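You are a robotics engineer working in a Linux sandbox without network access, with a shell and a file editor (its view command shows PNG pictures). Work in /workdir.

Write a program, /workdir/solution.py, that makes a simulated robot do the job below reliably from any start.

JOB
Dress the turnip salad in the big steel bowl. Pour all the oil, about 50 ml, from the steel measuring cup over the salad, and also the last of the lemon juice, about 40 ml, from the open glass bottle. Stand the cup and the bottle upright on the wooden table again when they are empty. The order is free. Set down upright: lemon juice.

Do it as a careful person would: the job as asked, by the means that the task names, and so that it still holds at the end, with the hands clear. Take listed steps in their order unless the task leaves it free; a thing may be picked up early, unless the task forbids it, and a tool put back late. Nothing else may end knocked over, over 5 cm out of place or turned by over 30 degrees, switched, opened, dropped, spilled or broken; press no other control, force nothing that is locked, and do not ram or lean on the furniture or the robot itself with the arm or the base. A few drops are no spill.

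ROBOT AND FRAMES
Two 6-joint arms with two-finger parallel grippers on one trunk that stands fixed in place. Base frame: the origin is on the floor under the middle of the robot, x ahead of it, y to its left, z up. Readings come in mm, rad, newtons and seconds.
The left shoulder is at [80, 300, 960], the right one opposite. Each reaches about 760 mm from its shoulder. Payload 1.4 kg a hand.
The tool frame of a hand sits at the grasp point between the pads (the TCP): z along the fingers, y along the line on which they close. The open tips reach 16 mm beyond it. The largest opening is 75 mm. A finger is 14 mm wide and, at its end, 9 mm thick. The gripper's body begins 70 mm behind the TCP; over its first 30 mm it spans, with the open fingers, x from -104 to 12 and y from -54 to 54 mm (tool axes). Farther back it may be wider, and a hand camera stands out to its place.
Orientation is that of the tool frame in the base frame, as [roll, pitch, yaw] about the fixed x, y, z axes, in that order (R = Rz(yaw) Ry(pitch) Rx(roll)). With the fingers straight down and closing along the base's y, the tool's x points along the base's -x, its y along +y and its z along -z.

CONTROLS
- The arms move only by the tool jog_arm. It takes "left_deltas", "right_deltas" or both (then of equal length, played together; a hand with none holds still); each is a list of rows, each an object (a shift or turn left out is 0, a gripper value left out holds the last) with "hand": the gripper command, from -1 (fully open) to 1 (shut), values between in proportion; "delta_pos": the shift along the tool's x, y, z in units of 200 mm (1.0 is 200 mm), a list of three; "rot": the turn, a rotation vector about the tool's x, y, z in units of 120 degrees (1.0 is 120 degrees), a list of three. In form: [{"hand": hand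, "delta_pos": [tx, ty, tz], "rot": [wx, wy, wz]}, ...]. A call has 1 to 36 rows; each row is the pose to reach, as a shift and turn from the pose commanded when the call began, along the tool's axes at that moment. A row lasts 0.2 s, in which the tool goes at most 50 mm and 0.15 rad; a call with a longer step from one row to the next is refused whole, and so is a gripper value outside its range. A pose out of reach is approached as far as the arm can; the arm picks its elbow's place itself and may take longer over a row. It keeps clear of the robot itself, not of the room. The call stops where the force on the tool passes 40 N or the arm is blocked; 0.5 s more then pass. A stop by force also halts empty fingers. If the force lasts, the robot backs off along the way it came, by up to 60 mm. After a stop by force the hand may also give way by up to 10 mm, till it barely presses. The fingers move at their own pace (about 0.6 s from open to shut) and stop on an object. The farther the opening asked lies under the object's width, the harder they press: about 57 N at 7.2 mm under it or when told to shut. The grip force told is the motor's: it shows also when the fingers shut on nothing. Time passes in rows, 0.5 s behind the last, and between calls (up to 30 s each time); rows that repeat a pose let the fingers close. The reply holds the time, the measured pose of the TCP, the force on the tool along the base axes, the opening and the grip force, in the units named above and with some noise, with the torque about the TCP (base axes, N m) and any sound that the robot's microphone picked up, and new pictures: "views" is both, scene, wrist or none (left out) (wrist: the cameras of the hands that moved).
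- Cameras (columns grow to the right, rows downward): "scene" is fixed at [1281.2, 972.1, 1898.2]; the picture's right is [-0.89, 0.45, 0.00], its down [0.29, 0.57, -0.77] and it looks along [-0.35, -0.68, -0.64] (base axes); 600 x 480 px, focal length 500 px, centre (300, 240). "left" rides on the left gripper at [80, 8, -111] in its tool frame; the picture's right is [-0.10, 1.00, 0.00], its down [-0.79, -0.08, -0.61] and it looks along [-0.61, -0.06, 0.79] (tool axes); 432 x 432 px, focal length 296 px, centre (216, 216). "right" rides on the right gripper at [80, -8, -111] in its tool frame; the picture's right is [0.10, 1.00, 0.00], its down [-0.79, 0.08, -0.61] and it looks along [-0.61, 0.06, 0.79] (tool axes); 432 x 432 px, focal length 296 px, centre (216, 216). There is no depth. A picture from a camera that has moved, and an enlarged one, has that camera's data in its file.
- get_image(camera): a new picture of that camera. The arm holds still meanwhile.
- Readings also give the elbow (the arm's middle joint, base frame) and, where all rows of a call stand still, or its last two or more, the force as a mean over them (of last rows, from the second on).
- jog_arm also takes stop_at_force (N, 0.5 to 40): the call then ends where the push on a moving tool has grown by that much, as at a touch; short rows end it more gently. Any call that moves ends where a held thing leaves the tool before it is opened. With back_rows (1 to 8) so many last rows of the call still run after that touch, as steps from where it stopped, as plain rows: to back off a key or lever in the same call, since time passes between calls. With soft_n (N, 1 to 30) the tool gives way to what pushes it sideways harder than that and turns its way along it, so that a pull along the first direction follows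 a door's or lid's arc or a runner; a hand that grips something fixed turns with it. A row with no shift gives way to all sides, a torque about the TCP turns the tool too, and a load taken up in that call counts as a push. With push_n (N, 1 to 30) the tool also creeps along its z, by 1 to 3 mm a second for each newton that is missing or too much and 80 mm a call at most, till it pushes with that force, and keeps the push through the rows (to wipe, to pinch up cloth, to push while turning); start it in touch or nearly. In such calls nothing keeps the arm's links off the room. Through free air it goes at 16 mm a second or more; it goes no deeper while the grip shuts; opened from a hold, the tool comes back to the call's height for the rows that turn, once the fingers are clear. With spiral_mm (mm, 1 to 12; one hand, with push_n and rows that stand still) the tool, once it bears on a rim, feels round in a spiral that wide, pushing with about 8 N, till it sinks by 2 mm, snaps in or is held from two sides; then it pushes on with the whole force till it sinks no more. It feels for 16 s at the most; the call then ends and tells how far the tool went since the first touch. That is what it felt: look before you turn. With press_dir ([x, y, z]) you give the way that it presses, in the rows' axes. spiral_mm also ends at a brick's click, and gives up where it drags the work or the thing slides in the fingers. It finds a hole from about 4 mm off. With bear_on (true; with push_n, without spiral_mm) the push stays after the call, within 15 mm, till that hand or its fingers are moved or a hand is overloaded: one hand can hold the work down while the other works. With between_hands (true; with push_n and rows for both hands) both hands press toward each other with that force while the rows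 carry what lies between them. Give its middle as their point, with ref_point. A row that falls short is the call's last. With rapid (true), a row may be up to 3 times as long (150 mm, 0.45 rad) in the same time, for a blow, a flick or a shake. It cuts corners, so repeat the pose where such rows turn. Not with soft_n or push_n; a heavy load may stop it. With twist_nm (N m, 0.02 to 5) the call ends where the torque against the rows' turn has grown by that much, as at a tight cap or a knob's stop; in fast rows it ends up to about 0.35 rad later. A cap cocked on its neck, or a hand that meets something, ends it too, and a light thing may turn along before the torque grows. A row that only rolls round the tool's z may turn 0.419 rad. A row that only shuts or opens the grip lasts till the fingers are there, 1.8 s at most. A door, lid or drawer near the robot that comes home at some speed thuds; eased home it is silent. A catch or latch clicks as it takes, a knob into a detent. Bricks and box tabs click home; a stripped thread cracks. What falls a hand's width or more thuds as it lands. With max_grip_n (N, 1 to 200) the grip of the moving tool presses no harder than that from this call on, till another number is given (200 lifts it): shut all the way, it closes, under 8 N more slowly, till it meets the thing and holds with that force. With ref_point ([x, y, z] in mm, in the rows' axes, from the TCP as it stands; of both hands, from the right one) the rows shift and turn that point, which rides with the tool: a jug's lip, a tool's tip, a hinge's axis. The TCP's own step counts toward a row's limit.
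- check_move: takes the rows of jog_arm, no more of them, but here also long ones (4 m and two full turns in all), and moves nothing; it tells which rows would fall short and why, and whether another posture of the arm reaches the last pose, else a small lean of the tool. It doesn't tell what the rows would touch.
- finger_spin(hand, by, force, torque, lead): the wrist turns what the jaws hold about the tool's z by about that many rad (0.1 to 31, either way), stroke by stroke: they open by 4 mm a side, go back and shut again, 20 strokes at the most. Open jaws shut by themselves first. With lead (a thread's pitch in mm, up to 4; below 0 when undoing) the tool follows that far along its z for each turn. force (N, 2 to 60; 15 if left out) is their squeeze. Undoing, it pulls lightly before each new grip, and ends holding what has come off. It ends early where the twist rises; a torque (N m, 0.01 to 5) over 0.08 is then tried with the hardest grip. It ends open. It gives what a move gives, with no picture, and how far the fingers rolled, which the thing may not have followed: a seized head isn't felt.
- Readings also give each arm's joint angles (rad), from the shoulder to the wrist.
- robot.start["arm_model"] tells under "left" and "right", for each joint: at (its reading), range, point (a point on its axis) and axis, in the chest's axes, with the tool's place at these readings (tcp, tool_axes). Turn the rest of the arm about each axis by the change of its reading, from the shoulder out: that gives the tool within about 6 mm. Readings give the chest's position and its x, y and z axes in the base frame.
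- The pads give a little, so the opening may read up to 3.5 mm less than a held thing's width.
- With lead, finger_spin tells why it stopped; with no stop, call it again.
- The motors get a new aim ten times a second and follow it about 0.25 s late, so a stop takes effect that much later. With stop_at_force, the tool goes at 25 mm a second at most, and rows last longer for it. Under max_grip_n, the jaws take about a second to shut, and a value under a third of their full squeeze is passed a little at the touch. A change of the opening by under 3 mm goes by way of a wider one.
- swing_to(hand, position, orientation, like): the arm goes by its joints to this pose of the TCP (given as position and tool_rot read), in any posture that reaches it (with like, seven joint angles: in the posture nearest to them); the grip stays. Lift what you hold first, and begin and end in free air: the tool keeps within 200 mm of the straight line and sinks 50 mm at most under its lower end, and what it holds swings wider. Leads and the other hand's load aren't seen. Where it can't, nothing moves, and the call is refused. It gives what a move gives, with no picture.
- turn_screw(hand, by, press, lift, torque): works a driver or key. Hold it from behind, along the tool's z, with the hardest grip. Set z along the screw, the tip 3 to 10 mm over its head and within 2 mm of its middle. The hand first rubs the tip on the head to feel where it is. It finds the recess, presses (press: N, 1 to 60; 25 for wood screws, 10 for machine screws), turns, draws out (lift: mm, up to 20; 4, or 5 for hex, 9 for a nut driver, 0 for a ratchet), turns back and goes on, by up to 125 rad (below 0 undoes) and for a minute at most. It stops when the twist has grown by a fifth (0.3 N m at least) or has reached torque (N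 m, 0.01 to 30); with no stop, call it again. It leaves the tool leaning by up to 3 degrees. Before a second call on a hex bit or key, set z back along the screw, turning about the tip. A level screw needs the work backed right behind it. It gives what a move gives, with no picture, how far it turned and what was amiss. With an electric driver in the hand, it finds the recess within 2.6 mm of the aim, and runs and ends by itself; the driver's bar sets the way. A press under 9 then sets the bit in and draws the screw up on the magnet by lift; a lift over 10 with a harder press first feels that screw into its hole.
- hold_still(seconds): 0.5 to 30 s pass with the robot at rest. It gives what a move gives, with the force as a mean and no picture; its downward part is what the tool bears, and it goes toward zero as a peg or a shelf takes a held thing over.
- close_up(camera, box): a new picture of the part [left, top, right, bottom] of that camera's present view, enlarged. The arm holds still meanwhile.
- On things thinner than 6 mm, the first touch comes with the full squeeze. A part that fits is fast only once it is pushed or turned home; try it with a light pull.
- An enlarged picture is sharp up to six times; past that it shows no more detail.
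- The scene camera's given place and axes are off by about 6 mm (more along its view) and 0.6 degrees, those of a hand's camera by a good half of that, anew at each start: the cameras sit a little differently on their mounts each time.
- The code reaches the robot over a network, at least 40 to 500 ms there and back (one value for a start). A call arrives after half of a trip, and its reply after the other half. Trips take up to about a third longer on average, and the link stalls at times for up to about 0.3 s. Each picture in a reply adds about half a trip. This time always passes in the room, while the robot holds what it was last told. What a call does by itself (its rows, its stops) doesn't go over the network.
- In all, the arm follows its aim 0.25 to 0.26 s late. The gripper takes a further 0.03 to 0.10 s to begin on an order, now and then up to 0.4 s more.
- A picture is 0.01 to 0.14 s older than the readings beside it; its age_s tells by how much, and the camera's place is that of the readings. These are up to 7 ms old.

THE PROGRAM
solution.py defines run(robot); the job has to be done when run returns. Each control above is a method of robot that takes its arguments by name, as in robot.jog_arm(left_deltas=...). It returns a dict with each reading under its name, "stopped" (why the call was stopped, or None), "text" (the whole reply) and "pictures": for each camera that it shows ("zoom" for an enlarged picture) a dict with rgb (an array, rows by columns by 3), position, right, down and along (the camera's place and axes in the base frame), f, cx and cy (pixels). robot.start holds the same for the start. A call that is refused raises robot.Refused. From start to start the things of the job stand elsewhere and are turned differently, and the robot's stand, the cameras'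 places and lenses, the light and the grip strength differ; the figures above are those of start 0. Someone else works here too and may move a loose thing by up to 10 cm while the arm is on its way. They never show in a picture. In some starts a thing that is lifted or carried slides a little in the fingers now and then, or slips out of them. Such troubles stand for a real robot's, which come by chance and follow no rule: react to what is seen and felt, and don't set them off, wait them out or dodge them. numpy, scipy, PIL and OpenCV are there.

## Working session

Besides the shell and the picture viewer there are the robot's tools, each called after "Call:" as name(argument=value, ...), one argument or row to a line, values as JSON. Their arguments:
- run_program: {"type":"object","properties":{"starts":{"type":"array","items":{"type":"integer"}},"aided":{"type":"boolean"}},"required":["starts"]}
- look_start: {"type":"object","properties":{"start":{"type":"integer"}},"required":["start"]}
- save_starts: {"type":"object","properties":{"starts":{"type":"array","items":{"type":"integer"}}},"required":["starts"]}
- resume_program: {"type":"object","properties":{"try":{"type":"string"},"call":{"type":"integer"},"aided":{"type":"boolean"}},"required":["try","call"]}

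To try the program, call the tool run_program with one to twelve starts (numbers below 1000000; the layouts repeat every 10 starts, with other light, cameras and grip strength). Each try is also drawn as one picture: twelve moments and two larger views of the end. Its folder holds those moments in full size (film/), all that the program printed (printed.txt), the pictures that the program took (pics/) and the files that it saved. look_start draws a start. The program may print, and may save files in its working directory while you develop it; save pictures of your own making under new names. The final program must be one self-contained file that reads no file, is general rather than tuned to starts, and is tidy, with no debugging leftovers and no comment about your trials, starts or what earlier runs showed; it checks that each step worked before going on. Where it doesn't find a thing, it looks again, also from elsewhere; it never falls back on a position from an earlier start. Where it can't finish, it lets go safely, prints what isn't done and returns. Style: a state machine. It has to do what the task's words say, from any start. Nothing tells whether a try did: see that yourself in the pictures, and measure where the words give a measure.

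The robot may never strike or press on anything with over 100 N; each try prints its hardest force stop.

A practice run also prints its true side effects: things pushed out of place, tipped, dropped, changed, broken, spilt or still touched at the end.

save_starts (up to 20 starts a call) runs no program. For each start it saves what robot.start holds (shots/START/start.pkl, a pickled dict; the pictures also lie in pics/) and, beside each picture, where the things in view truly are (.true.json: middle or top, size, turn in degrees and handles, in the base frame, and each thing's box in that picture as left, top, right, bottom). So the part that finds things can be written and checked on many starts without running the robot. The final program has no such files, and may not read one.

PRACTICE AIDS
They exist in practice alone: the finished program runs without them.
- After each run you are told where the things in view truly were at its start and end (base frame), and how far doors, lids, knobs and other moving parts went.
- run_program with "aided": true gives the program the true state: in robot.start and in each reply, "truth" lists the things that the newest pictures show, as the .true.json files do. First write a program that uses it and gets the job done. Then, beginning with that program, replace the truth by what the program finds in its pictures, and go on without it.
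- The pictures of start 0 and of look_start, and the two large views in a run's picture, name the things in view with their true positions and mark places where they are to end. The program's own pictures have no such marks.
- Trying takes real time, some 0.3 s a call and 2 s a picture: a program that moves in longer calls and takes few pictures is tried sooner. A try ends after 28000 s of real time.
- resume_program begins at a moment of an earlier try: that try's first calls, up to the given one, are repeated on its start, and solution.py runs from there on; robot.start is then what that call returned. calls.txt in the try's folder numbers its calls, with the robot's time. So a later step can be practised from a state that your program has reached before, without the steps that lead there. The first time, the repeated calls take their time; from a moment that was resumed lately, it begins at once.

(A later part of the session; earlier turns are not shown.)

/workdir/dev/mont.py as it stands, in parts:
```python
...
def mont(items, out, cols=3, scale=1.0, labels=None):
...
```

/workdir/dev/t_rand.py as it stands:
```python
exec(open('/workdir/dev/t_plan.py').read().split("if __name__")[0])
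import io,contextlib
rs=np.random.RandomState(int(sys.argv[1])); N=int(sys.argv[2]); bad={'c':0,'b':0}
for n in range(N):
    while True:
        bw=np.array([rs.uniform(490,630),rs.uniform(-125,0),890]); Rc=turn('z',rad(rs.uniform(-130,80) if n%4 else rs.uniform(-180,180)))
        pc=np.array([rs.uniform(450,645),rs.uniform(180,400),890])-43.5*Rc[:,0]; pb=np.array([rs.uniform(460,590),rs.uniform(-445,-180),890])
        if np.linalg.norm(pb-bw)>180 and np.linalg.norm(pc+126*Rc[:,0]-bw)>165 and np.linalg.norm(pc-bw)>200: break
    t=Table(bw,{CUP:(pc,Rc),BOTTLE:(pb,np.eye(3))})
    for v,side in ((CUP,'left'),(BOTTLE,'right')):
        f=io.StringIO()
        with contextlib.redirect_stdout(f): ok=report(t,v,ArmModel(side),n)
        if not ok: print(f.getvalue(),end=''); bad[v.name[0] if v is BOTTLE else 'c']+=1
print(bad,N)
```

Call:
run_program(
  starts=[0,1,2,3,4,5,6,7,8,10,11,12],
  aided=true,
)

```text
start 0: the program ran to its end; ended at 49 s after 30 calls; force stops 0; side effects: none; picture: runs/006_start0/film.png
truly, at the start (base frame, mm): measuring cup middle [642.0, 225.0, 916.0], turned -31.0 degrees; steel salad bowl middle [582.0, -75.0, 953.0], turned 85.0 degrees; prep table top [946.0, 58.0, 890.0], turned 90.0 degrees; lemon juice bottle middle [578.0, -412.0, 984.0], turned -101.0 degrees; small glass prep bowl middle [753.0, 370.0, 913.0], turned 90.0 degrees; lemon juice bottle cap middle [770.0, -330.0, 901.0], turned 90.0 degrees; small glass prep bowl middle [764.0, 473.0, 913.0], turned 130.0 degrees; measuring tablespoon middle [832.0, 163.0, 900.0], turned 38.0 degrees
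truly, at the end (base frame, mm): measuring cup middle [642.0, 225.0, 916.0], turned -31.0 degrees; steel salad bowl middle [582.0, -75.0, 953.0], turned 85.0 degrees; prep table top [946.0, 58.0, 890.0], turned 90.0 degrees; lemon juice bottle middle [578.0, -412.0, 984.0], turned -101.0 degrees

start 1: the program ran to its end; ended at 34 s after 30 calls; force stops 0; side effects: none; picture: runs/006_start1/film.png
truly, at the start (base frame, mm): measuring cup middle [551.0, 387.0, 916.0], turned 64.0 degrees; steel salad bowl middle [537.0, -13.0, 953.0], turned -1.0 degrees; prep table top [896.0, 108.0, 890.0], turned 90.0 degrees; lemon juice bottle middle [568.0, -239.0, 984.0], turned -12.0 degrees; small glass prep bowl middle [714.0, 523.0, 913.0], turned 130.0 degrees; small glass prep bowl middle [703.0, 420.0, 913.0], turned 90.0 degrees; lemon juice bottle cap middle [720.0, -280.0, 901.0], turned 90.0 degrees
truly, at the end (base frame, mm): measuring cup middle [551.0, 387.0, 916.0], turned 64.0 degrees; steel salad bowl middle [537.0, -13.0, 953.0], turned -1.0 degrees; prep table top [896.0, 108.0, 890.0], turned 90.0 degrees; lemon juice bottle middle [568.0, -239.0, 984.0], turned -12.0 degrees

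start 2: the program ran to its end; ended at 36 s after 30 calls; force stops 0; side effects: none; picture: runs/006_start2/film.png
truly, at the start (base frame, mm): measuring cup middle [485.0, 256.0, 916.0], turned -91.0 degrees; steel salad bowl middle [618.0, -22.0, 953.0], turned 90.0 degrees; prep table top [896.0, 58.0, 890.0], turned 90.0 degrees; lemon juice bottle middle [525.0, -233.0, 984.0], turned -73.0 degrees; small glass prep bowl middle [703.0, 370.0, 913.0], turned 90.0 degrees; lemon juice bottle cap middle [720.0, -330.0, 901.0], turned 90.0 degrees; small glass prep bowl middle [714.0, 473.0, 913.0], turned 130.0 degrees
truly, at the end (base frame, mm): measuring cup middle [485.0, 256.0, 916.0], turned -91.0 degrees; steel salad bowl middle [618.0, -22.0, 953.0], turned 90.0 degrees; prep table top [896.0, 58.0, 890.0], turned 90.0 degrees; lemon juice bottle middle [525.0, -233.0, 984.0], turned -73.0 degrees

start 3: the program ran to its end; ended at 37 s after 30 calls; force stops 0; side effects: none; picture: runs/006_start3/film.png
truly, at the start (base frame, mm): measuring cup middle [472.0, 189.0, 916.0], turned -86.0 degrees; steel salad bowl middle [544.0, -85.0, 953.0], turned -173.0 degrees; prep table top [896.0, 8.0, 890.0], turned 90.0 degrees; lemon juice bottle middle [509.0, -436.0, 984.0], turned 138.0 degrees; small glass prep bowl middle [703.0, 320.0, 913.0], turned 90.0 degrees; lemon juice bottle cap middle [720.0, -380.0, 901.0], turned 90.0 degrees; small glass prep bowl middle [714.0, 423.0, 913.0], turned 130.0 degrees
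truly, at the end (base frame, mm): measuring cup middle [472.0, 189.0, 916.0], turned -86.0 degrees; steel salad bowl middle [544.0, -85.0, 953.0], turned -173.0 degrees; prep table top [896.0, 8.0, 890.0], turned 90.0 degrees; lemon juice bottle middle [509.0, -436.0, 984.0], turned 138.0 degrees

start 4: the program ran to its end; ended at 40 s after 30 calls; force stops 0; side effects: none; picture: runs/006_start4/film.png
truly, at the start (base frame, mm): measuring cup middle [519.0, 277.0, 916.0], turned -108.0 degrees; steel salad bowl middle [514.0, -113.0, 953.0], turned -87.0 degrees; prep table top [846.0, 58.0, 890.0], turned 90.0 degrees; lemon juice bottle middle [554.0, -295.0, 984.0], turned -109.0 degrees; small glass prep bowl middle [653.0, 370.0, 913.0], turned 90.0 degrees; lemon juice bottle cap middle [670.0, -330.0, 901.0], turned 90.0 degrees; small glass prep bowl middle [664.0, 473.0, 913.0], turned 130.0 degrees; measuring tablespoon middle [732.0, 163.0, 900.0], turned 38.0 degrees; small glass prep bowl middle [749.0, 261.0, 913.0], turned 170.0 degrees
truly, at the end (base frame, mm): measuring cup middle [519.0, 277.0, 916.0], turned -108.0 degrees; steel salad bowl middle [514.0, -113.0, 953.0], turned -87.0 degrees; prep table top [846.0, 58.0, 890.0], turned 90.0 degrees; lemon juice bottle middle [554.0, -295.0, 984.0], turned -109.0 degrees; small glass prep bowl middle [653.0, 370.0, 913.0], turned 90.0 degrees

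start 5: the program ran to its end; ended at 35 s after 30 calls; force stops 0; side effects: none; picture: runs/006_start5/film.png
truly, at the start (base frame, mm): measuring cup middle [515.0, 258.0, 916.0], turned -76.0 degrees; steel salad bowl middle [500.0, -65.0, 953.0], turned -2.0 degrees; prep table top [846.0, 58.0, 890.0], turned 90.0 degrees; lemon juice bottle middle [547.0, -256.0, 984.0], turned -50.0 degrees; small glass prep bowl middle [653.0, 370.0, 913.0], turned 90.0 degrees; lemon juice bottle cap middle [670.0, -330.0, 901.0], turned 90.0 degrees; small glass prep bowl middle [664.0, 473.0, 913.0], turned 130.0 degrees; measuring tablespoon middle [732.0, 163.0, 900.0], turned 38.0 degrees; small glass prep bowl middle [749.0, 261.0, 913.0], turned 170.0 degrees
truly, at the end (base frame, mm): measuring cup middle [515.0, 258.0, 916.0], turned -76.0 degrees; steel salad bowl middle [500.0, -65.0, 953.0], turned -2.0 degrees; prep table top [846.0, 58.0, 890.0], turned 90.0 degrees; lemon juice bottle middle [547.0, -256.0, 984.0], turned -50.0 degrees; small glass prep bowl middle [653.0, 370.0, 913.0], turned 90.0 degrees

start 6: the program ran to its end; ended at 43 s after 30 calls; force stops 0; side effects: none; picture: runs/006_start6/film.png
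truly, at the start (base frame, mm): measuring cup middle [536.0, 310.0, 916.0], turned -46.0 degrees; steel salad bowl middle [570.0, -33.0, 953.0], turned 90.0 degrees; prep table top [896.0, 108.0, 890.0], turned 90.0 degrees; lemon juice bottle middle [471.0, -268.0, 984.0], turned 121.0 degrees; small glass prep bowl middle [703.0, 420.0, 913.0], turned 90.0 degrees; lemon juice bottle cap middle [720.0, -280.0, 901.0], turned 90.0 degrees
truly, at the end (base frame, mm): measuring cup middle [536.0, 310.0, 916.0], turned -46.0 degrees; steel salad bowl middle [570.0, -33.0, 953.0], turned 90.0 degrees; prep table top [896.0, 108.0, 890.0], turned 90.0 degrees; lemon juice bottle middle [471.0, -268.0, 984.0], turned 121.0 degrees

start 7: the program ran to its end; ended at 46 s after 30 calls; force stops 0; side effects: none; picture: runs/006_start7/film.png
truly, at the start (base frame, mm): measuring cup middle [553.0, 208.0, 916.0], turned 56.0 degrees; steel salad bowl middle [568.0, -22.0, 953.0], turned 90.0 degrees; prep table top [846.0, 58.0, 890.0], turned 90.0 degrees; lemon juice bottle middle [498.0, -192.0, 984.0], turned -175.0 degrees; small glass prep bowl middle [653.0, 370.0, 913.0], turned 90.0 degrees; lemon juice bottle cap middle [670.0, -330.0, 901.0], turned 90.0 degrees; small glass prep bowl middle [664.0, 473.0, 913.0], turned 130.0 degrees; measuring tablespoon middle [732.0, 163.0, 900.0], turned 38.0 degrees; small glass prep bowl middle [749.0, 261.0, 913.0], turned 170.0 degrees
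truly, at the end (base frame, mm): measuring cup middle [553.0, 208.0, 916.0], turned 56.0 degrees; steel salad bowl middle [568.0, -22.0, 953.0], turned 90.0 degrees; prep table top [846.0, 58.0, 890.0], turned 90.0 degrees; lemon juice bottle middle [498.0, -192.0, 984.0], turned -175.0 degrees; small glass prep bowl middle [653.0, 370.0, 913.0], turned 90.0 degrees; lemon juice bottle cap middle [670.0, -330.0, 901.0], turned 90.0 degrees

start 8: the program ran to its end; ended at 48 s after 30 calls; force stops 0; side effects: none; picture: runs/006_start8/film.png
truly, at the start (base frame, mm): measuring cup middle [456.0, 289.0, 916.0], turned -85.0 degrees; steel salad bowl middle [544.0, -27.0, 953.0], turned -105.0 degrees; prep table top [896.0, 58.0, 890.0], turned 90.0 degrees; lemon juice bottle middle [540.0, -269.0, 984.0], turned -104.0 degrees; small glass prep bowl middle [703.0, 370.0, 913.0], turned 90.0 degrees; lemon juice bottle cap middle [720.0, -330.0, 901.0], turned 90.0 degrees; small glass prep bowl middle [714.0, 473.0, 913.0], turned 130.0 degrees
truly, at the end (base frame, mm): measuring cup middle [456.0, 289.0, 916.0], turned -85.0 degrees; steel salad bowl middle [544.0, -27.0, 953.0], turned -105.0 degrees; prep table top [896.0, 58.0, 890.0], turned 90.0 degrees; lemon juice bottle middle [540.0, -269.0, 984.0], turned -104.0 degrees

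start 10: the program ran to its end; ended at 42 s after 30 calls; force stops 0; side effects: none; picture: runs/006_start10/film.png
truly, at the start (base frame, mm): measuring cup middle [642.0, 225.0, 916.0], turned -31.0 degrees; steel salad bowl middle [582.0, -75.0, 953.0], turned 85.0 degrees; prep table top [946.0, 58.0, 890.0], turned 90.0 degrees; lemon juice bottle middle [578.0, -412.0, 984.0], turned -101.0 degrees; small glass prep bowl middle [753.0, 370.0, 913.0], turned 90.0 degrees; lemon juice bottle cap middle [770.0, -330.0, 901.0], turned 90.0 degrees; small glass prep bowl middle [764.0, 473.0, 913.0], turned 130.0 degrees; measuring tablespoon middle [832.0, 163.0, 900.0], turned 38.0 degrees
truly, at the end (base frame, mm): measuring cup middle [642.0, 225.0, 916.0], turned -31.0 degrees; steel salad bowl middle [582.0, -75.0, 953.0], turned 85.0 degrees; prep table top [946.0, 58.0, 890.0], turned 90.0 degrees; lemon juice bottle middle [578.0, -412.0, 984.0], turned -101.0 degrees

start 11: the program ran to its end; ended at 42 s after 30 calls; force stops 0; side effects: none; picture: runs/006_start11/film.png
truly, at the start (base frame, mm): measuring cup middle [551.0, 387.0, 916.0], turned 64.0 degrees; steel salad bowl middle [537.0, -13.0, 953.0], turned -1.0 degrees; prep table top [896.0, 108.0, 890.0], turned 90.0 degrees; lemon juice bottle middle [568.0, -239.0, 984.0], turned -12.0 degrees; small glass prep bowl middle [714.0, 523.0, 913.0], turned 130.0 degrees; small glass prep bowl middle [703.0, 420.0, 913.0], turned 90.0 degrees; lemon juice bottle cap middle [720.0, -280.0, 901.0], turned 90.0 degrees
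truly, at the end (base frame, mm): measuring cup middle [551.0, 387.0, 916.0], turned 64.0 degrees; steel salad bowl middle [537.0, -13.0, 953.0], turned -1.0 degrees; prep table top [896.0, 108.0, 890.0], turned 90.0 degrees; lemon juice bottle middle [568.0, -239.0, 984.0], turned -12.0 degrees

start 12: the program ran to its end; ended at 44 s after 30 calls; force stops 0; side effects: none; picture: runs/006_start12/film.png
truly, at the start (base frame, mm): measuring cup middle [485.0, 256.0, 916.0], turned -91.0 degrees; steel salad bowl middle [618.0, -22.0, 953.0], turned 90.0 degrees; prep table top [896.0, 58.0, 890.0], turned 90.0 degrees; lemon juice bottle middle [525.0, -233.0, 984.0], turned -73.0 degrees; small glass prep bowl middle [703.0, 370.0, 913.0], turned 90.0 degrees; lemon juice bottle cap middle [720.0, -330.0, 901.0], turned 90.0 degrees; small glass prep bowl middle [714.0, 473.0, 913.0], turned 130.0 degrees
truly, at the end (base frame, mm): measuring cup middle [485.0, 256.0, 916.0], turned -91.0 degrees; steel salad bowl middle [618.0, -22.0, 953.0], turned 90.0 degrees; prep table top [896.0, 58.0, 890.0], turned 90.0 degrees; lemon juice bottle middle [525.0, -233.0, 984.0], turned -73.0 degrees
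```

```bash
cd /workdir
cat runs/006*/printed.txt | head; cat > dev/data.py <<'EOF'
import pickle,glob,sys,re
sys.path.insert(0,'/workdir/dev')
from mont import mont
def load(tags,runs=('006',)):
    out=[]
    for r in runs:
        for f in sorted(glob.glob(f'/workdir/runs/{r}_*/data.pkl'),key=lambda f:int(re.search(r'start(\d+)',f)[1])):
            for d in pickle.load(open(f,'rb')):
                if d['tag'] in tags: d['start']=int(re.search(r'start(\d+)',f)[1]); d['name']=f"{d['start']} {d['tag']}"; out.append(d)
    return out
EOF
python3 - <<'EOF'
import sys; sys.path.insert(0,'/workdir/dev')
from data import *
D=sum([load([t])[:12:2] for t in ('hbowl','closem','closeb','closebz')],[])
mont([d['pic']['rgb'] for d in D],'/workdir/v/a.png',6,0.7,[d['name'] for d in D])
EOF
```

```text
(no output)
```

View /workdir/v/a.png

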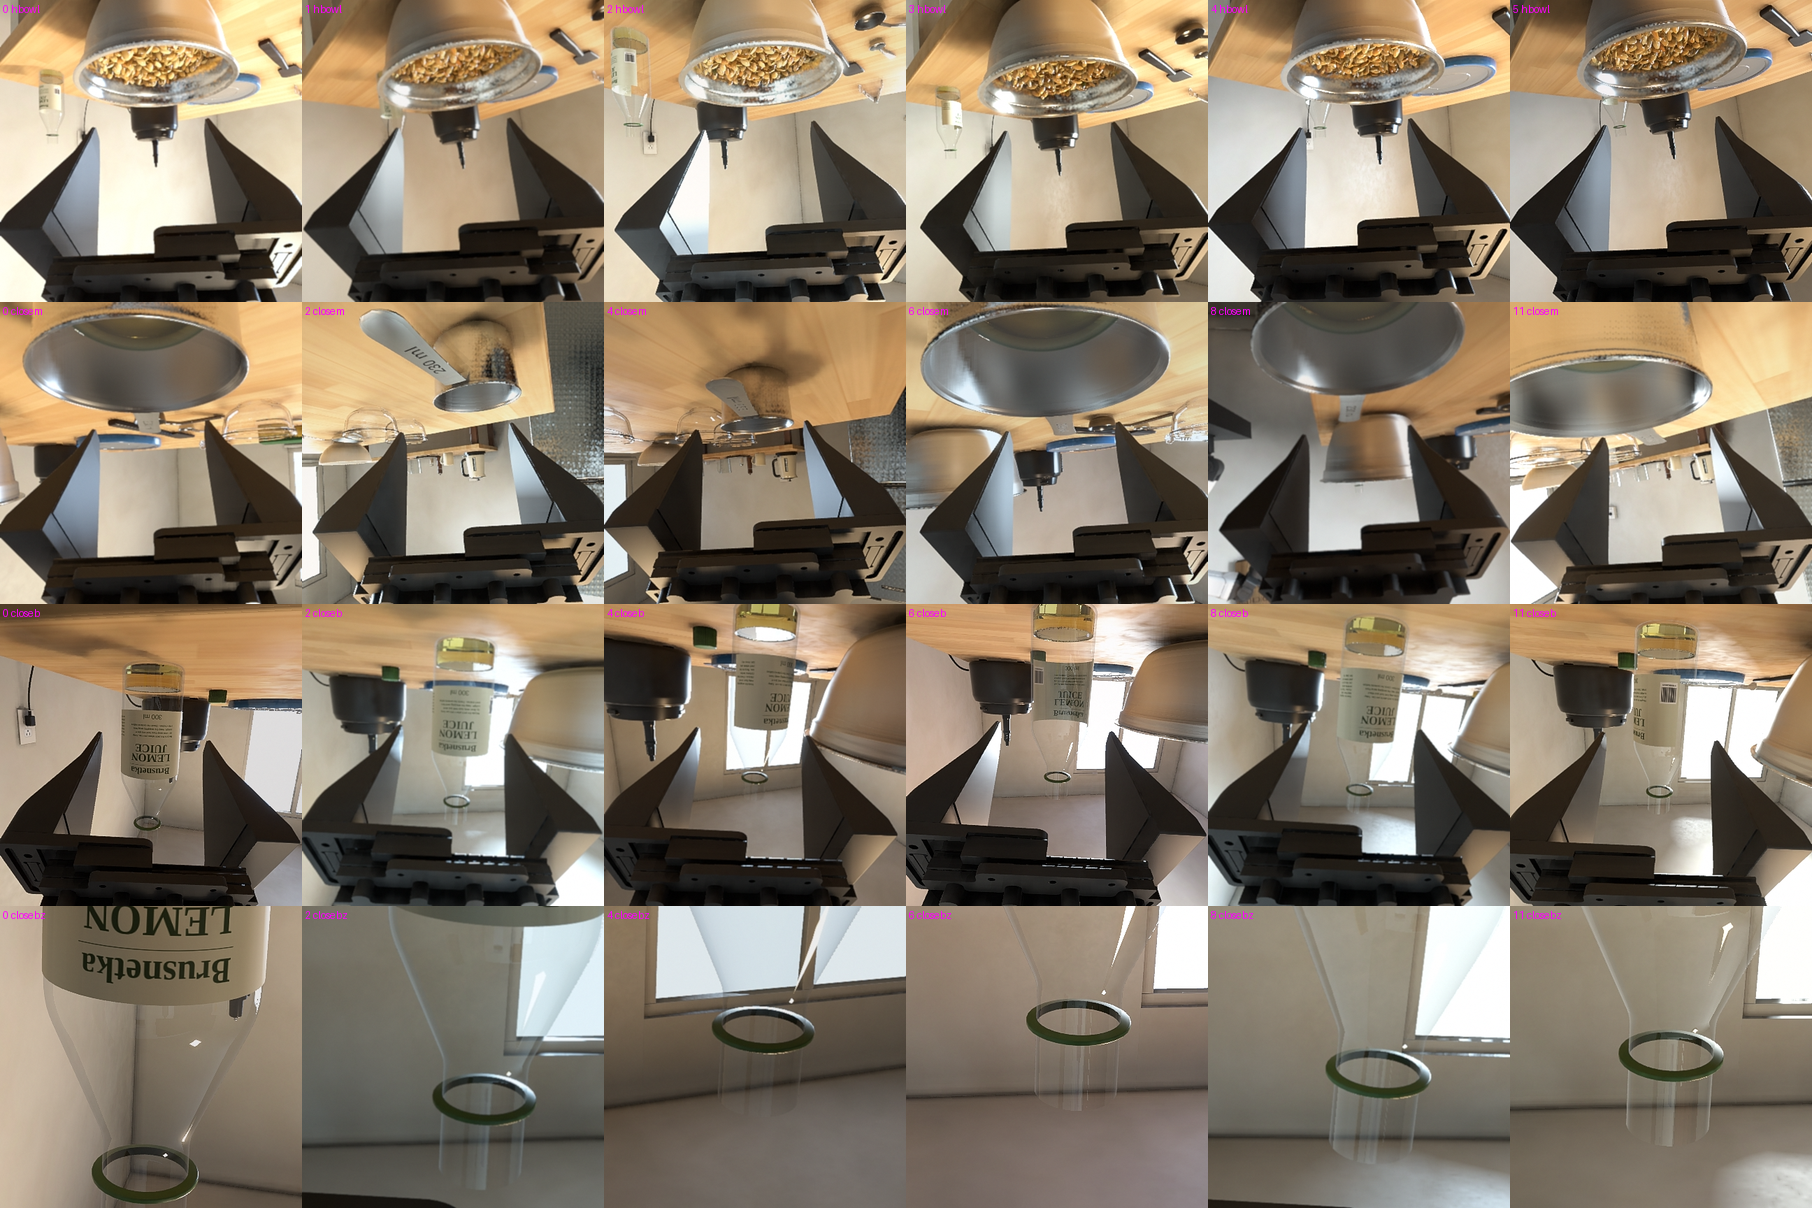

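```bash
cd /workdir; python3 - <<'EOF'
import sys; sys.path.insert(0,'/workdir/dev')
from data import *
import cv2
D=load(['overm'])[::2]+load(['scup'])[1::2]+load(['sbottle'])
mont([cv2.resize(d['pic']['rgb'] if d['tag']=='overm' else d['pic']['rgb'][:,60:540],(300,300),interpolation=cv2.INTER_AREA) for d in D],'/workdir/v/a.png',6,1,[d['name'] for d in D])
print([round(d['pic']['f']/s['pic']['f'],1) for d,s in zip(load(['tileR']),load(['scene']))],[round(d['pic']['f']/s['pic']['f'],1) for d,s in zip(load(['tileL']),load(['scene']))])
EOF
```

```text
[3.4, 3.7, 3.7, 3.8, 3.0, 3.0, 3.4, 3.3, 3.5, 3.6, 3.4, 2.8] [2.6, 2.9, 2.9, 4.1, 2.3, 2.3, 2.6, 3.4, 4.1, 2.6, 2.9, 2.2]
```

View /workdir/v/a.png

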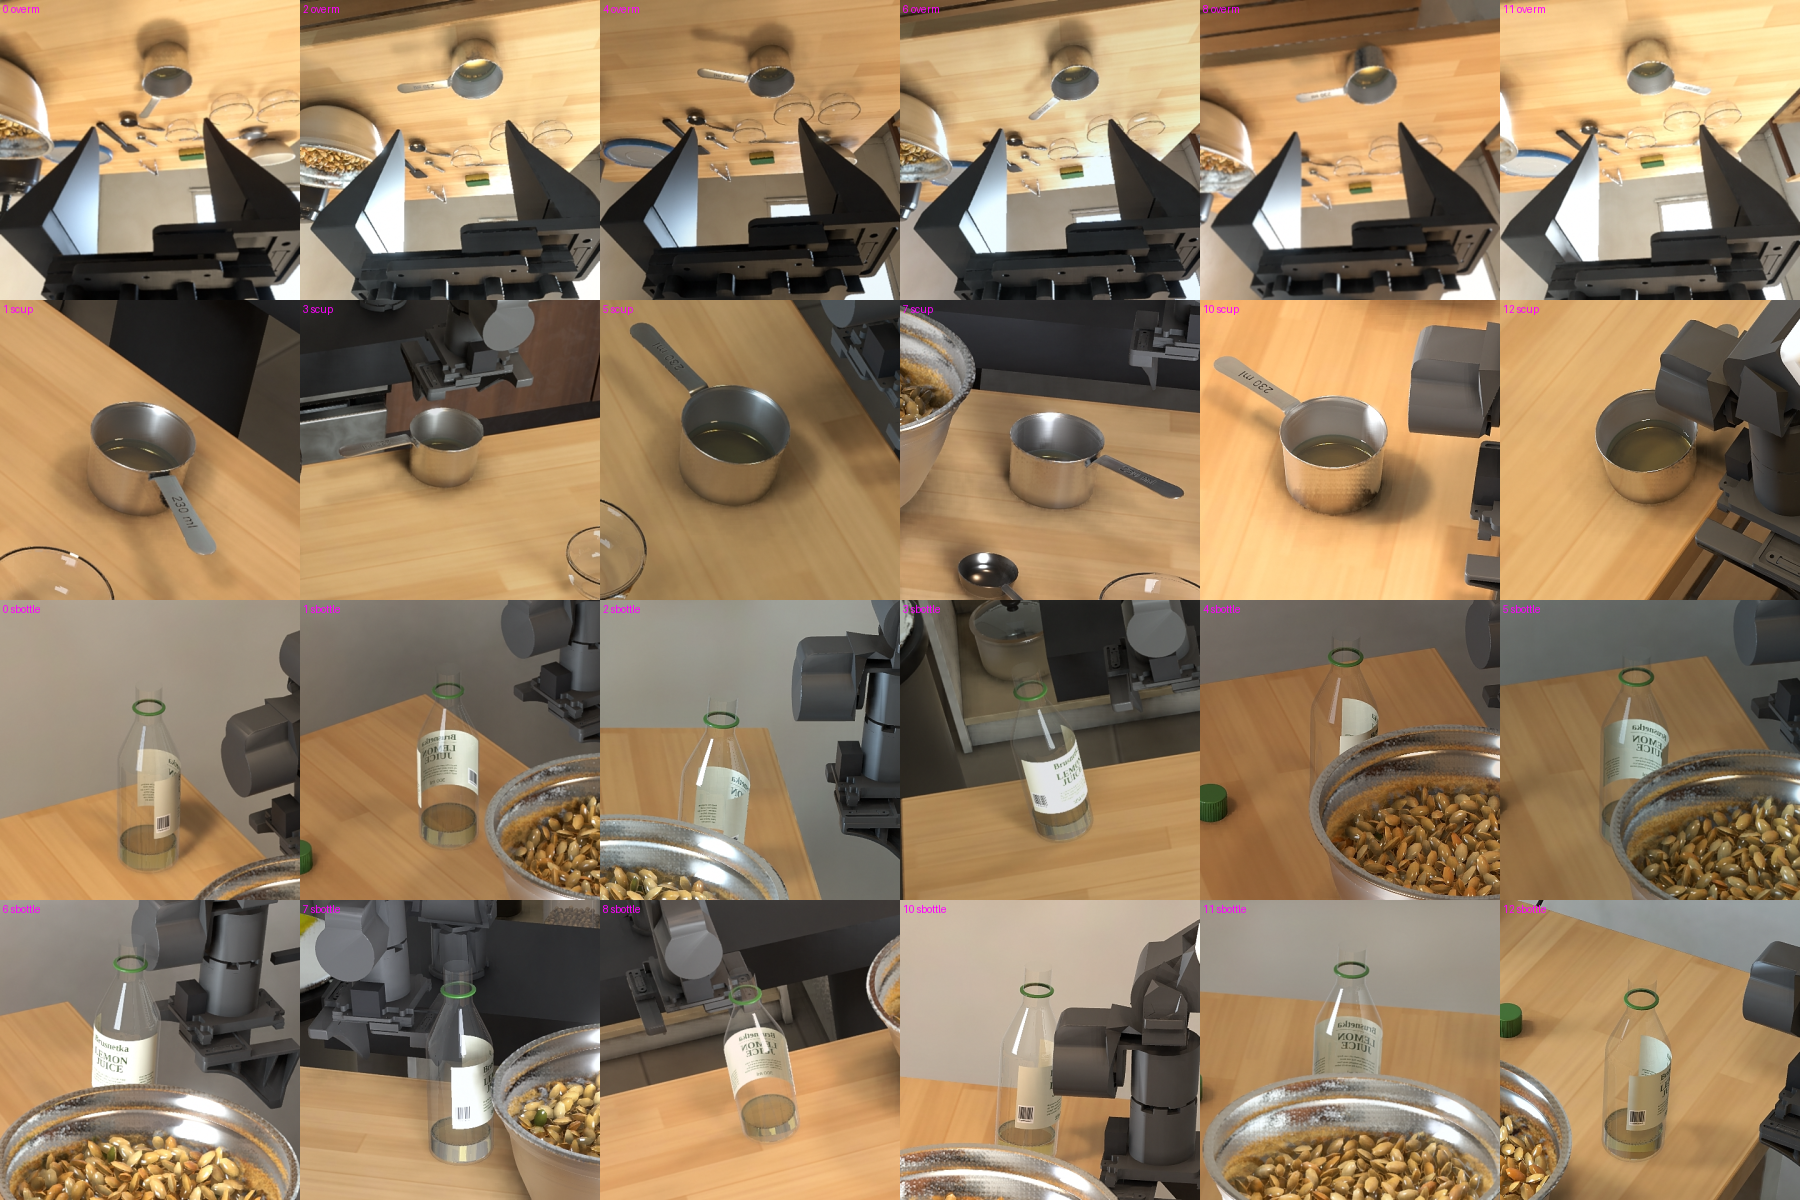

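```bash
cd /workdir; ls; ls -la dev; wc -l dev/*.py
```

```text
dev
pics
runs
shots
solution.py
start0
v
total 100
drwxr-xr-x 2 agent agent  4096 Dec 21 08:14 .
drwxr-xr-x 8 agent agent  4096 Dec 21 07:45 ..
-rw-r--r-- 1 agent agent  4417 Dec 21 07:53 aided1.py
-rw-r--r-- 1 agent agent  3354 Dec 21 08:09 collect.py
-rw-r--r-- 1 agent agent   458 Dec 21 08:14 data.py
-rw-r--r-- 1 agent agent  3058 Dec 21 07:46 explore2.py
-rw-r--r-- 1 agent agent  1183 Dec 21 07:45 k.py
-rw-r--r-- 1 agent agent   562 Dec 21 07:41 kin.py
-rw-r--r-- 1 agent agent   824 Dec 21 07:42 mont.py
-rw-r--r-- 1 agent agent 10778 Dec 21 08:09 p1_model.py
-rw-r--r-- 1 agent agent 13145 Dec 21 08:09 p2_plan.py
-rw-r--r-- 1 agent agent  4170 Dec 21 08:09 p4_arm.py
-rw-r--r-- 1 agent agent   527 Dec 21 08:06 show.py
-rw-r--r-- 1 agent agent  1220 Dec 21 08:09 spy.py
-rw-r--r-- 1 agent agent   959 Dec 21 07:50 t2.py
-rw-r--r-- 1 agent agent   999 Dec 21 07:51 t3.py
-rw-r--r-- 1 agent agent  1748 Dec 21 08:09 t_plan.py
-rw-r--r-- 1 agent agent   907 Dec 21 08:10 t_rand.py
   65 dev/aided1.py
   52 dev/collect.py
   10 dev/data.py
   56 dev/explore2.py
   27 dev/k.py
   15 dev/kin.py
   14 dev/mont.py
  261 dev/p1_model.py
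  240 dev/p2_plan.py
   84 dev/p4_arm.py
   13 dev/show.py
   21 dev/spy.py
   18 dev/t2.py
   14 dev/t3.py
   21 dev/t_plan.py
   14 dev/t_rand.py
  925 total
```

```bash
cd /workdir/dev; cat p1_model.py
```

```text
"""Dress the salad: pour the oil from the measuring cup and the lemon juice from the bottle.

Lengths are in mm and angles in rad, in the robot's base frame. A pose is a pair (position, rotation).
"""
from dataclasses import dataclass

import cv2
import numpy as np
from scipy import ndimage, optimize
from scipy.spatial.transform import Rotation

rad = np.radians
UP = np.array([0.0, 0.0, 1.0])


# ---------------------------------------------------------------- geometry

def turn(axis, angle):
    """Rotation matrices about the axis 'x', 'y' or 'z', for one angle or an array of them."""
    angle = np.asarray(angle, float)
    i = 'xyz'.index(axis)
    j, k = (i + 1) % 3, (i + 2) % 3
    R = np.zeros(angle.shape + (3, 3))
    R[..., i, i] = 1
    R[..., j, j] = R[..., k, k] = np.cos(angle)
    R[..., k, j] = np.sin(angle)
    R[..., j, k] = -np.sin(angle)
    return R


def rotate(R, v):
    return (R @ np.asarray(v, float)[..., None])[..., 0]


def place(pose, points):
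    """Points (n, 3) of a frame, as seen from outside it; the pose may be an array of poses."""
    return pose[0][..., None, :] + points @ np.swapaxes(pose[1], -1, -2)


def compose(a, b):
    return a[0] + rotate(a[1], b[0]), a[1] @ b[1]


def invert(pose):
    back = np.swapaxes(pose[1], -1, -2)
    return -rotate(back, pose[0]), back


def shifted(pose, by):
    return pose[0] + by, pose[1]


def unit(v):
    return v / np.maximum(np.linalg.norm(v, axis=-1, keepdims=True), 1e-9)


def circle(radius, z, n):
    a = np.arange(n) * 2 * np.pi / n
    return np.c_[radius * np.cos(a), radius * np.sin(a), np.full(n, float(z))]


def grid(*axes):
    return [a.ravel() for a in np.meshgrid(*axes, indexing='ij')]


def tilt_of(R):
    return np.arccos(np.clip(R[..., 2, 2], -1, 1))


def angle_between(Ra, Rb):
    return np.arccos(np.clip(((Ra * Rb).sum((-1, -2)) - 1) / 2, -1, 1))


def line(a, b, step=12.0, step_angle=0.06):
    """The poses on the straight way from a (left out) to b."""
    spin = Rotation.from_matrix(a[1].T @ b[1]).as_rotvec()
    n = int(np.ceil(max(np.linalg.norm(b[0] - a[0]) / step, np.linalg.norm(spin) / step_angle, 1)))
    f = np.arange(1, n + 1)[:, None] / n
    return a[0] + f * (b[0] - a[0]), a[1] @ Rotation.from_rotvec(f * spin).as_matrix()


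def join(*paths):
    return np.concatenate([p[0] for p in paths]), np.concatenate([p[1] for p in paths])


def through(*poses):
    return join(*[line(a, b) for a, b in zip(poses, poses[1:])])


def pick(path, index):
    return path[0][index], path[1][index]


# ---------------------------------------------------------------- the arms

UPPER_ARM, FOREARM, WRIST_LINK, FOREARM_BEND = 264.0, 252.3, 74.0, 0.240
SHOULDER_OFFSET = 20.0
WRIST_TO_TCP = np.array([44.0, 0.0, 166.3])
JOINT_LOW = np.array([-2.58, -1.536, 0.035, -1.536, -1.536, -2.059])
JOINT_HIGH = np.array([2.58, 2.059, 3.054, 1.536, 1.536, 2.059])
OPEN_WIDTH = 75.0


class ArmModel:
    """Kinematics and bulk of one arm. Joints: swing, shoulder, elbow, wrist pitch, wrist yaw, roll."""

    def __init__(self, side):
        self.side = side
        self.sign = 1.0 if side == 'left' else -1.0
        self.base = np.array([60.0, 300.0 * self.sign, 960.0])
        along = unit(np.array([-0.61, -0.06 * self.sign, 0.79]))
        right = unit(np.cross([-0.79, -0.08 * self.sign, -0.61], along))
        self.camera = np.array([80.0, 8.0 * self.sign, -111.0]), np.c_[right, np.cross(along, right), along]

    def joints(self, pose):
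        """The joint angles at the poses, and how far they stay inside their limits (below 0: out of reach)."""
        wrist = pose[0] - pose[1] @ WRIST_TO_TCP - self.base
        swing = np.arctan2(wrist[..., 1], wrist[..., 0])
        M = turn('z', -swing) @ pose[1]
        pitch = (np.arctan2(M[..., 0, 2], M[..., 2, 2]) + np.pi / 2) % (2 * np.pi) - np.pi / 2
        yaw = -np.arcsin(np.clip(M[..., 1, 2], -1, 1))
        roll = np.arctan2(M[..., 1, 0], M[..., 1, 1])
        out = np.hypot(wrist[..., 0], wrist[..., 1]) - SHOULDER_OFFSET - WRIST_LINK * np.sin(pitch)
        up = wrist[..., 2] - WRIST_LINK * np.cos(pitch)
        span = np.hypot(out, up)
        bend = np.arccos(np.clip((span ** 2 - UPPER_ARM ** 2 - FOREARM ** 2) / (2 * UPPER_ARM * FOREARM), -1, 1))
        shoulder = np.arctan2(out, up) - np.arctan2(FOREARM * np.sin(bend), UPPER_ARM + FOREARM * np.cos(bend))
        elbow = bend + FOREARM_BEND
        q = np.stack([swing, shoulder, elbow, pitch - shoulder - elbow, yaw, roll], -1)
        room = np.minimum(q - JOINT_LOW, JOINT_HIGH - q).min(-1)
        return q, np.minimum(room, (UPPER_ARM + FOREARM - span) / 150)

    def links(self, q):
        """The elbow, the forearm's end, the wrist's middle and the axes of the wrist link."""
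        swing = turn('z', q[..., 0])
        shoulder = self.base + SHOULDER_OFFSET * swing[..., 0]
        elbow = shoulder + UPPER_ARM * (swing @ turn('y', q[..., 1]))[..., 2]
        end = elbow + FOREARM * (swing @ turn('y', q[..., 1] + q[..., 2] - FOREARM_BEND))[..., 2]
        axes = swing @ turn('y', q[..., 1] + q[..., 2] + q[..., 3])
        return elbow, end, end + WRIST_LINK * axes[..., 2], axes

    def pose(self, q):
        _, _, wrist, axes = self.links(q)
        R = axes @ turn('x', q[..., 4]) @ turn('z', q[..., 5])
        return wrist + R @ WRIST_TO_TCP, R

    def hand_balls(self, opening):
        """Balls (x, y, z, radius) in the tool frame that fill the hand; the first six are the fingers' ends."""
        finger = [(0, 4, 10, 7), (-2, 6, -8, 9), (-6, 9, -28, 12), (-30, 8, -36, 10),
                  (-8, 17, -55, 15), (-45, 17, -55, 15), (-82, 12, -58, 12)]
        balls = [(x, s * (opening / 2 + y), z, r) for x, y, z, r in finger for s in (1, -1)]
        balls += [(x, y, -85, 16) for x in (-89, -46, -3) for y in (-39, 0, 39)]
        balls += [(-44, 0, -120, 33), (-44, 0, -160, 35), (20, 0, -115, 9), (50, 0, -113, 9),
                  (82, 8 * self.sign, -113, 20)]
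        return np.array(balls, float)

    def balls(self, pose, opening):
        """Centres and radii of balls that fill the hand, the wrist and the forearm at the poses."""
        hand = self.hand_balls(opening)
        elbow, end, wrist, axes = self.links(self.joints(pose)[0])
        arm = np.stack([wrist - 55 * axes[..., 0], end, (2 * end + elbow) / 3, (end + 2 * elbow) / 3], -2)
        return np.concatenate([place(pose, hand[:, :3]), arm], -2), np.r_[hand[:, 3], 45, 45, 35, 35]

    def in_view(self, local):
        """Whether points, given in the hand camera's frame, lie in its picture and clear of the open fingers."""
        depth = np.maximum(local[..., 2], 1.0)
        u, v = self.sign * local[..., 0] / depth, local[..., 1] / depth
        above = v < -0.14 - 0.05 * u + 0.85 * np.maximum(np.abs(u) - 0.33, 0)
        between = (np.abs(u - 0.015 - 0.06 * v) < 0.215 + 0.03 * v) & (v < 0.33)
        return (np.abs(u) < 0.72) & (v > -0.72) & (above | between) & (local[..., 2] > 20)

    def swing_path(self, a, b):
        """The way from pose a (left out) to pose b with all joints turning evenly."""
        qa, qb = self.joints(a)[0], self.joints(b)[0]
        n = int(np.ceil(np.abs(qb - qa).max() / 0.03)) + 1
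        return self.pose(qa + np.arange(1, n + 1)[:, None] / n * (qb - qa))

    def aimed(self, position, pitch, yaw=0.0):
        """A pose with level jaws whose fingers point down (pitch 0) or are raised toward the heading yaw."""
        return np.asarray(position, float), turn('z', yaw) @ turn('y', np.pi - pitch)

    def rest(self):
        return self.aimed([290.0, 330.0 * self.sign, 1150.0], rad(45))


# ---------------------------------------------------------------- the things

BOWL_RADIUS, BOWL_HEIGHT = 122.0, 126.0
HANDLE_END, HANDLE_HALF_WIDTH, HANDLE_HEIGHT = 126.0, 9.5, 50.0
CLUTTER_HEIGHT = 50.0


@dataclass(frozen=True, eq=False)
class Vessel:
    """Something to pour from. Its frame has the origin under the middle, z up and x along the handle."""
    name: str
    contents: str
    radius: float
    height: float
    mouth_radius: float
    held_width: float
    balls: np.ndarray
    safe_tilt: float        # nothing runs out up to this tilt, with a wide margin
    flow_tilt: float        # from here on it may run
    empty_tilt: float
    drain_seconds: float
    throw: float            # how far beyond the lip the stream lands


def with_radius(points, radius):
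    return np.c_[points, np.full(len(points), float(radius))]


CUP = Vessel('measuring cup', 'oil', 39.0, 52.0, 38.0, 2 * HANDLE_HALF_WIDTH,
             np.r_[with_radius(circle(33, 46, 10), 7), with_radius(circle(30, 7, 8), 8),
                   [(85, 0, HANDLE_HEIGHT, 9), (117, 0, HANDLE_HEIGHT, 9)]],
             rad(20), rad(33), rad(116), 5.0, 5.0)
BOTTLE = Vessel('bottle', 'lemon juice', 30.0, 188.0, 11.0, 60.0,
                np.r_[with_radius(circle(21, 8, 6), 10),
                      [(0, 0, z, r) for z, r in ((35, 31), (65, 31), (95, 31), (120, 29), (150, 20), (176, 16))]],
                rad(45), rad(75), rad(134), 3.0, 22.0)


def cylinder_distance(points, foot, radius, height):
    side = np.linalg.norm(points[..., :2] - foot[:2], axis=-1) - radius
    top = points[..., 2] - foot[2] - height
    return np.hypot(np.maximum(side, 0), np.maximum(top, 0)) + np.minimum(np.maximum(side, top), 0)


def vessel_distance(vessel, pose, points):
    """Distance of points from a standing vessel."""
    local = (points - pose[0]) @ pose[1]
    if vessel is BOTTLE:
        return np.minimum(cylinder_distance(local, np.zeros(3), vessel.radius, 130),
                          cylinder_distance(local, np.zeros(3), 17, vessel.height))
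    nearest = np.clip(local, [0, -HANDLE_HALF_WIDTH, HANDLE_HEIGHT], [HANDLE_END, HANDLE_HALF_WIDTH, HANDLE_HEIGHT])
    return np.minimum(cylinder_distance(local, np.zeros(3), vessel.radius, vessel.height),
                      np.linalg.norm(local - nearest, axis=-1))


@dataclass
class Table:
    """What stands where: the middle of the bowl's foot, which gives the table's height, and the vessels' poses."""
    bowl: np.ndarray
    standing: dict

    @property
    def height(self):
        return self.bowl[2]

    def clearance(self, centres, radii, skip=None):
        """The least gap between the balls and the bowl or a standing vessel."""
        width = np.interp(centres[..., 2] + radii - self.height, [0, 50, 100], [88, 108, BOWL_RADIUS])
        gap = cylinder_distance(centres, self.bowl, width, BOWL_HEIGHT)
        for vessel, pose in self.standing.items():
            if vessel is not skip:
                gap = np.minimum(gap, vessel_distance(vessel, pose, centres))
        return (gap - radii).min(-1)

    def headroom(self, centres, radii):
        return (centres[..., 2] - radii - self.height).min(-1)
```

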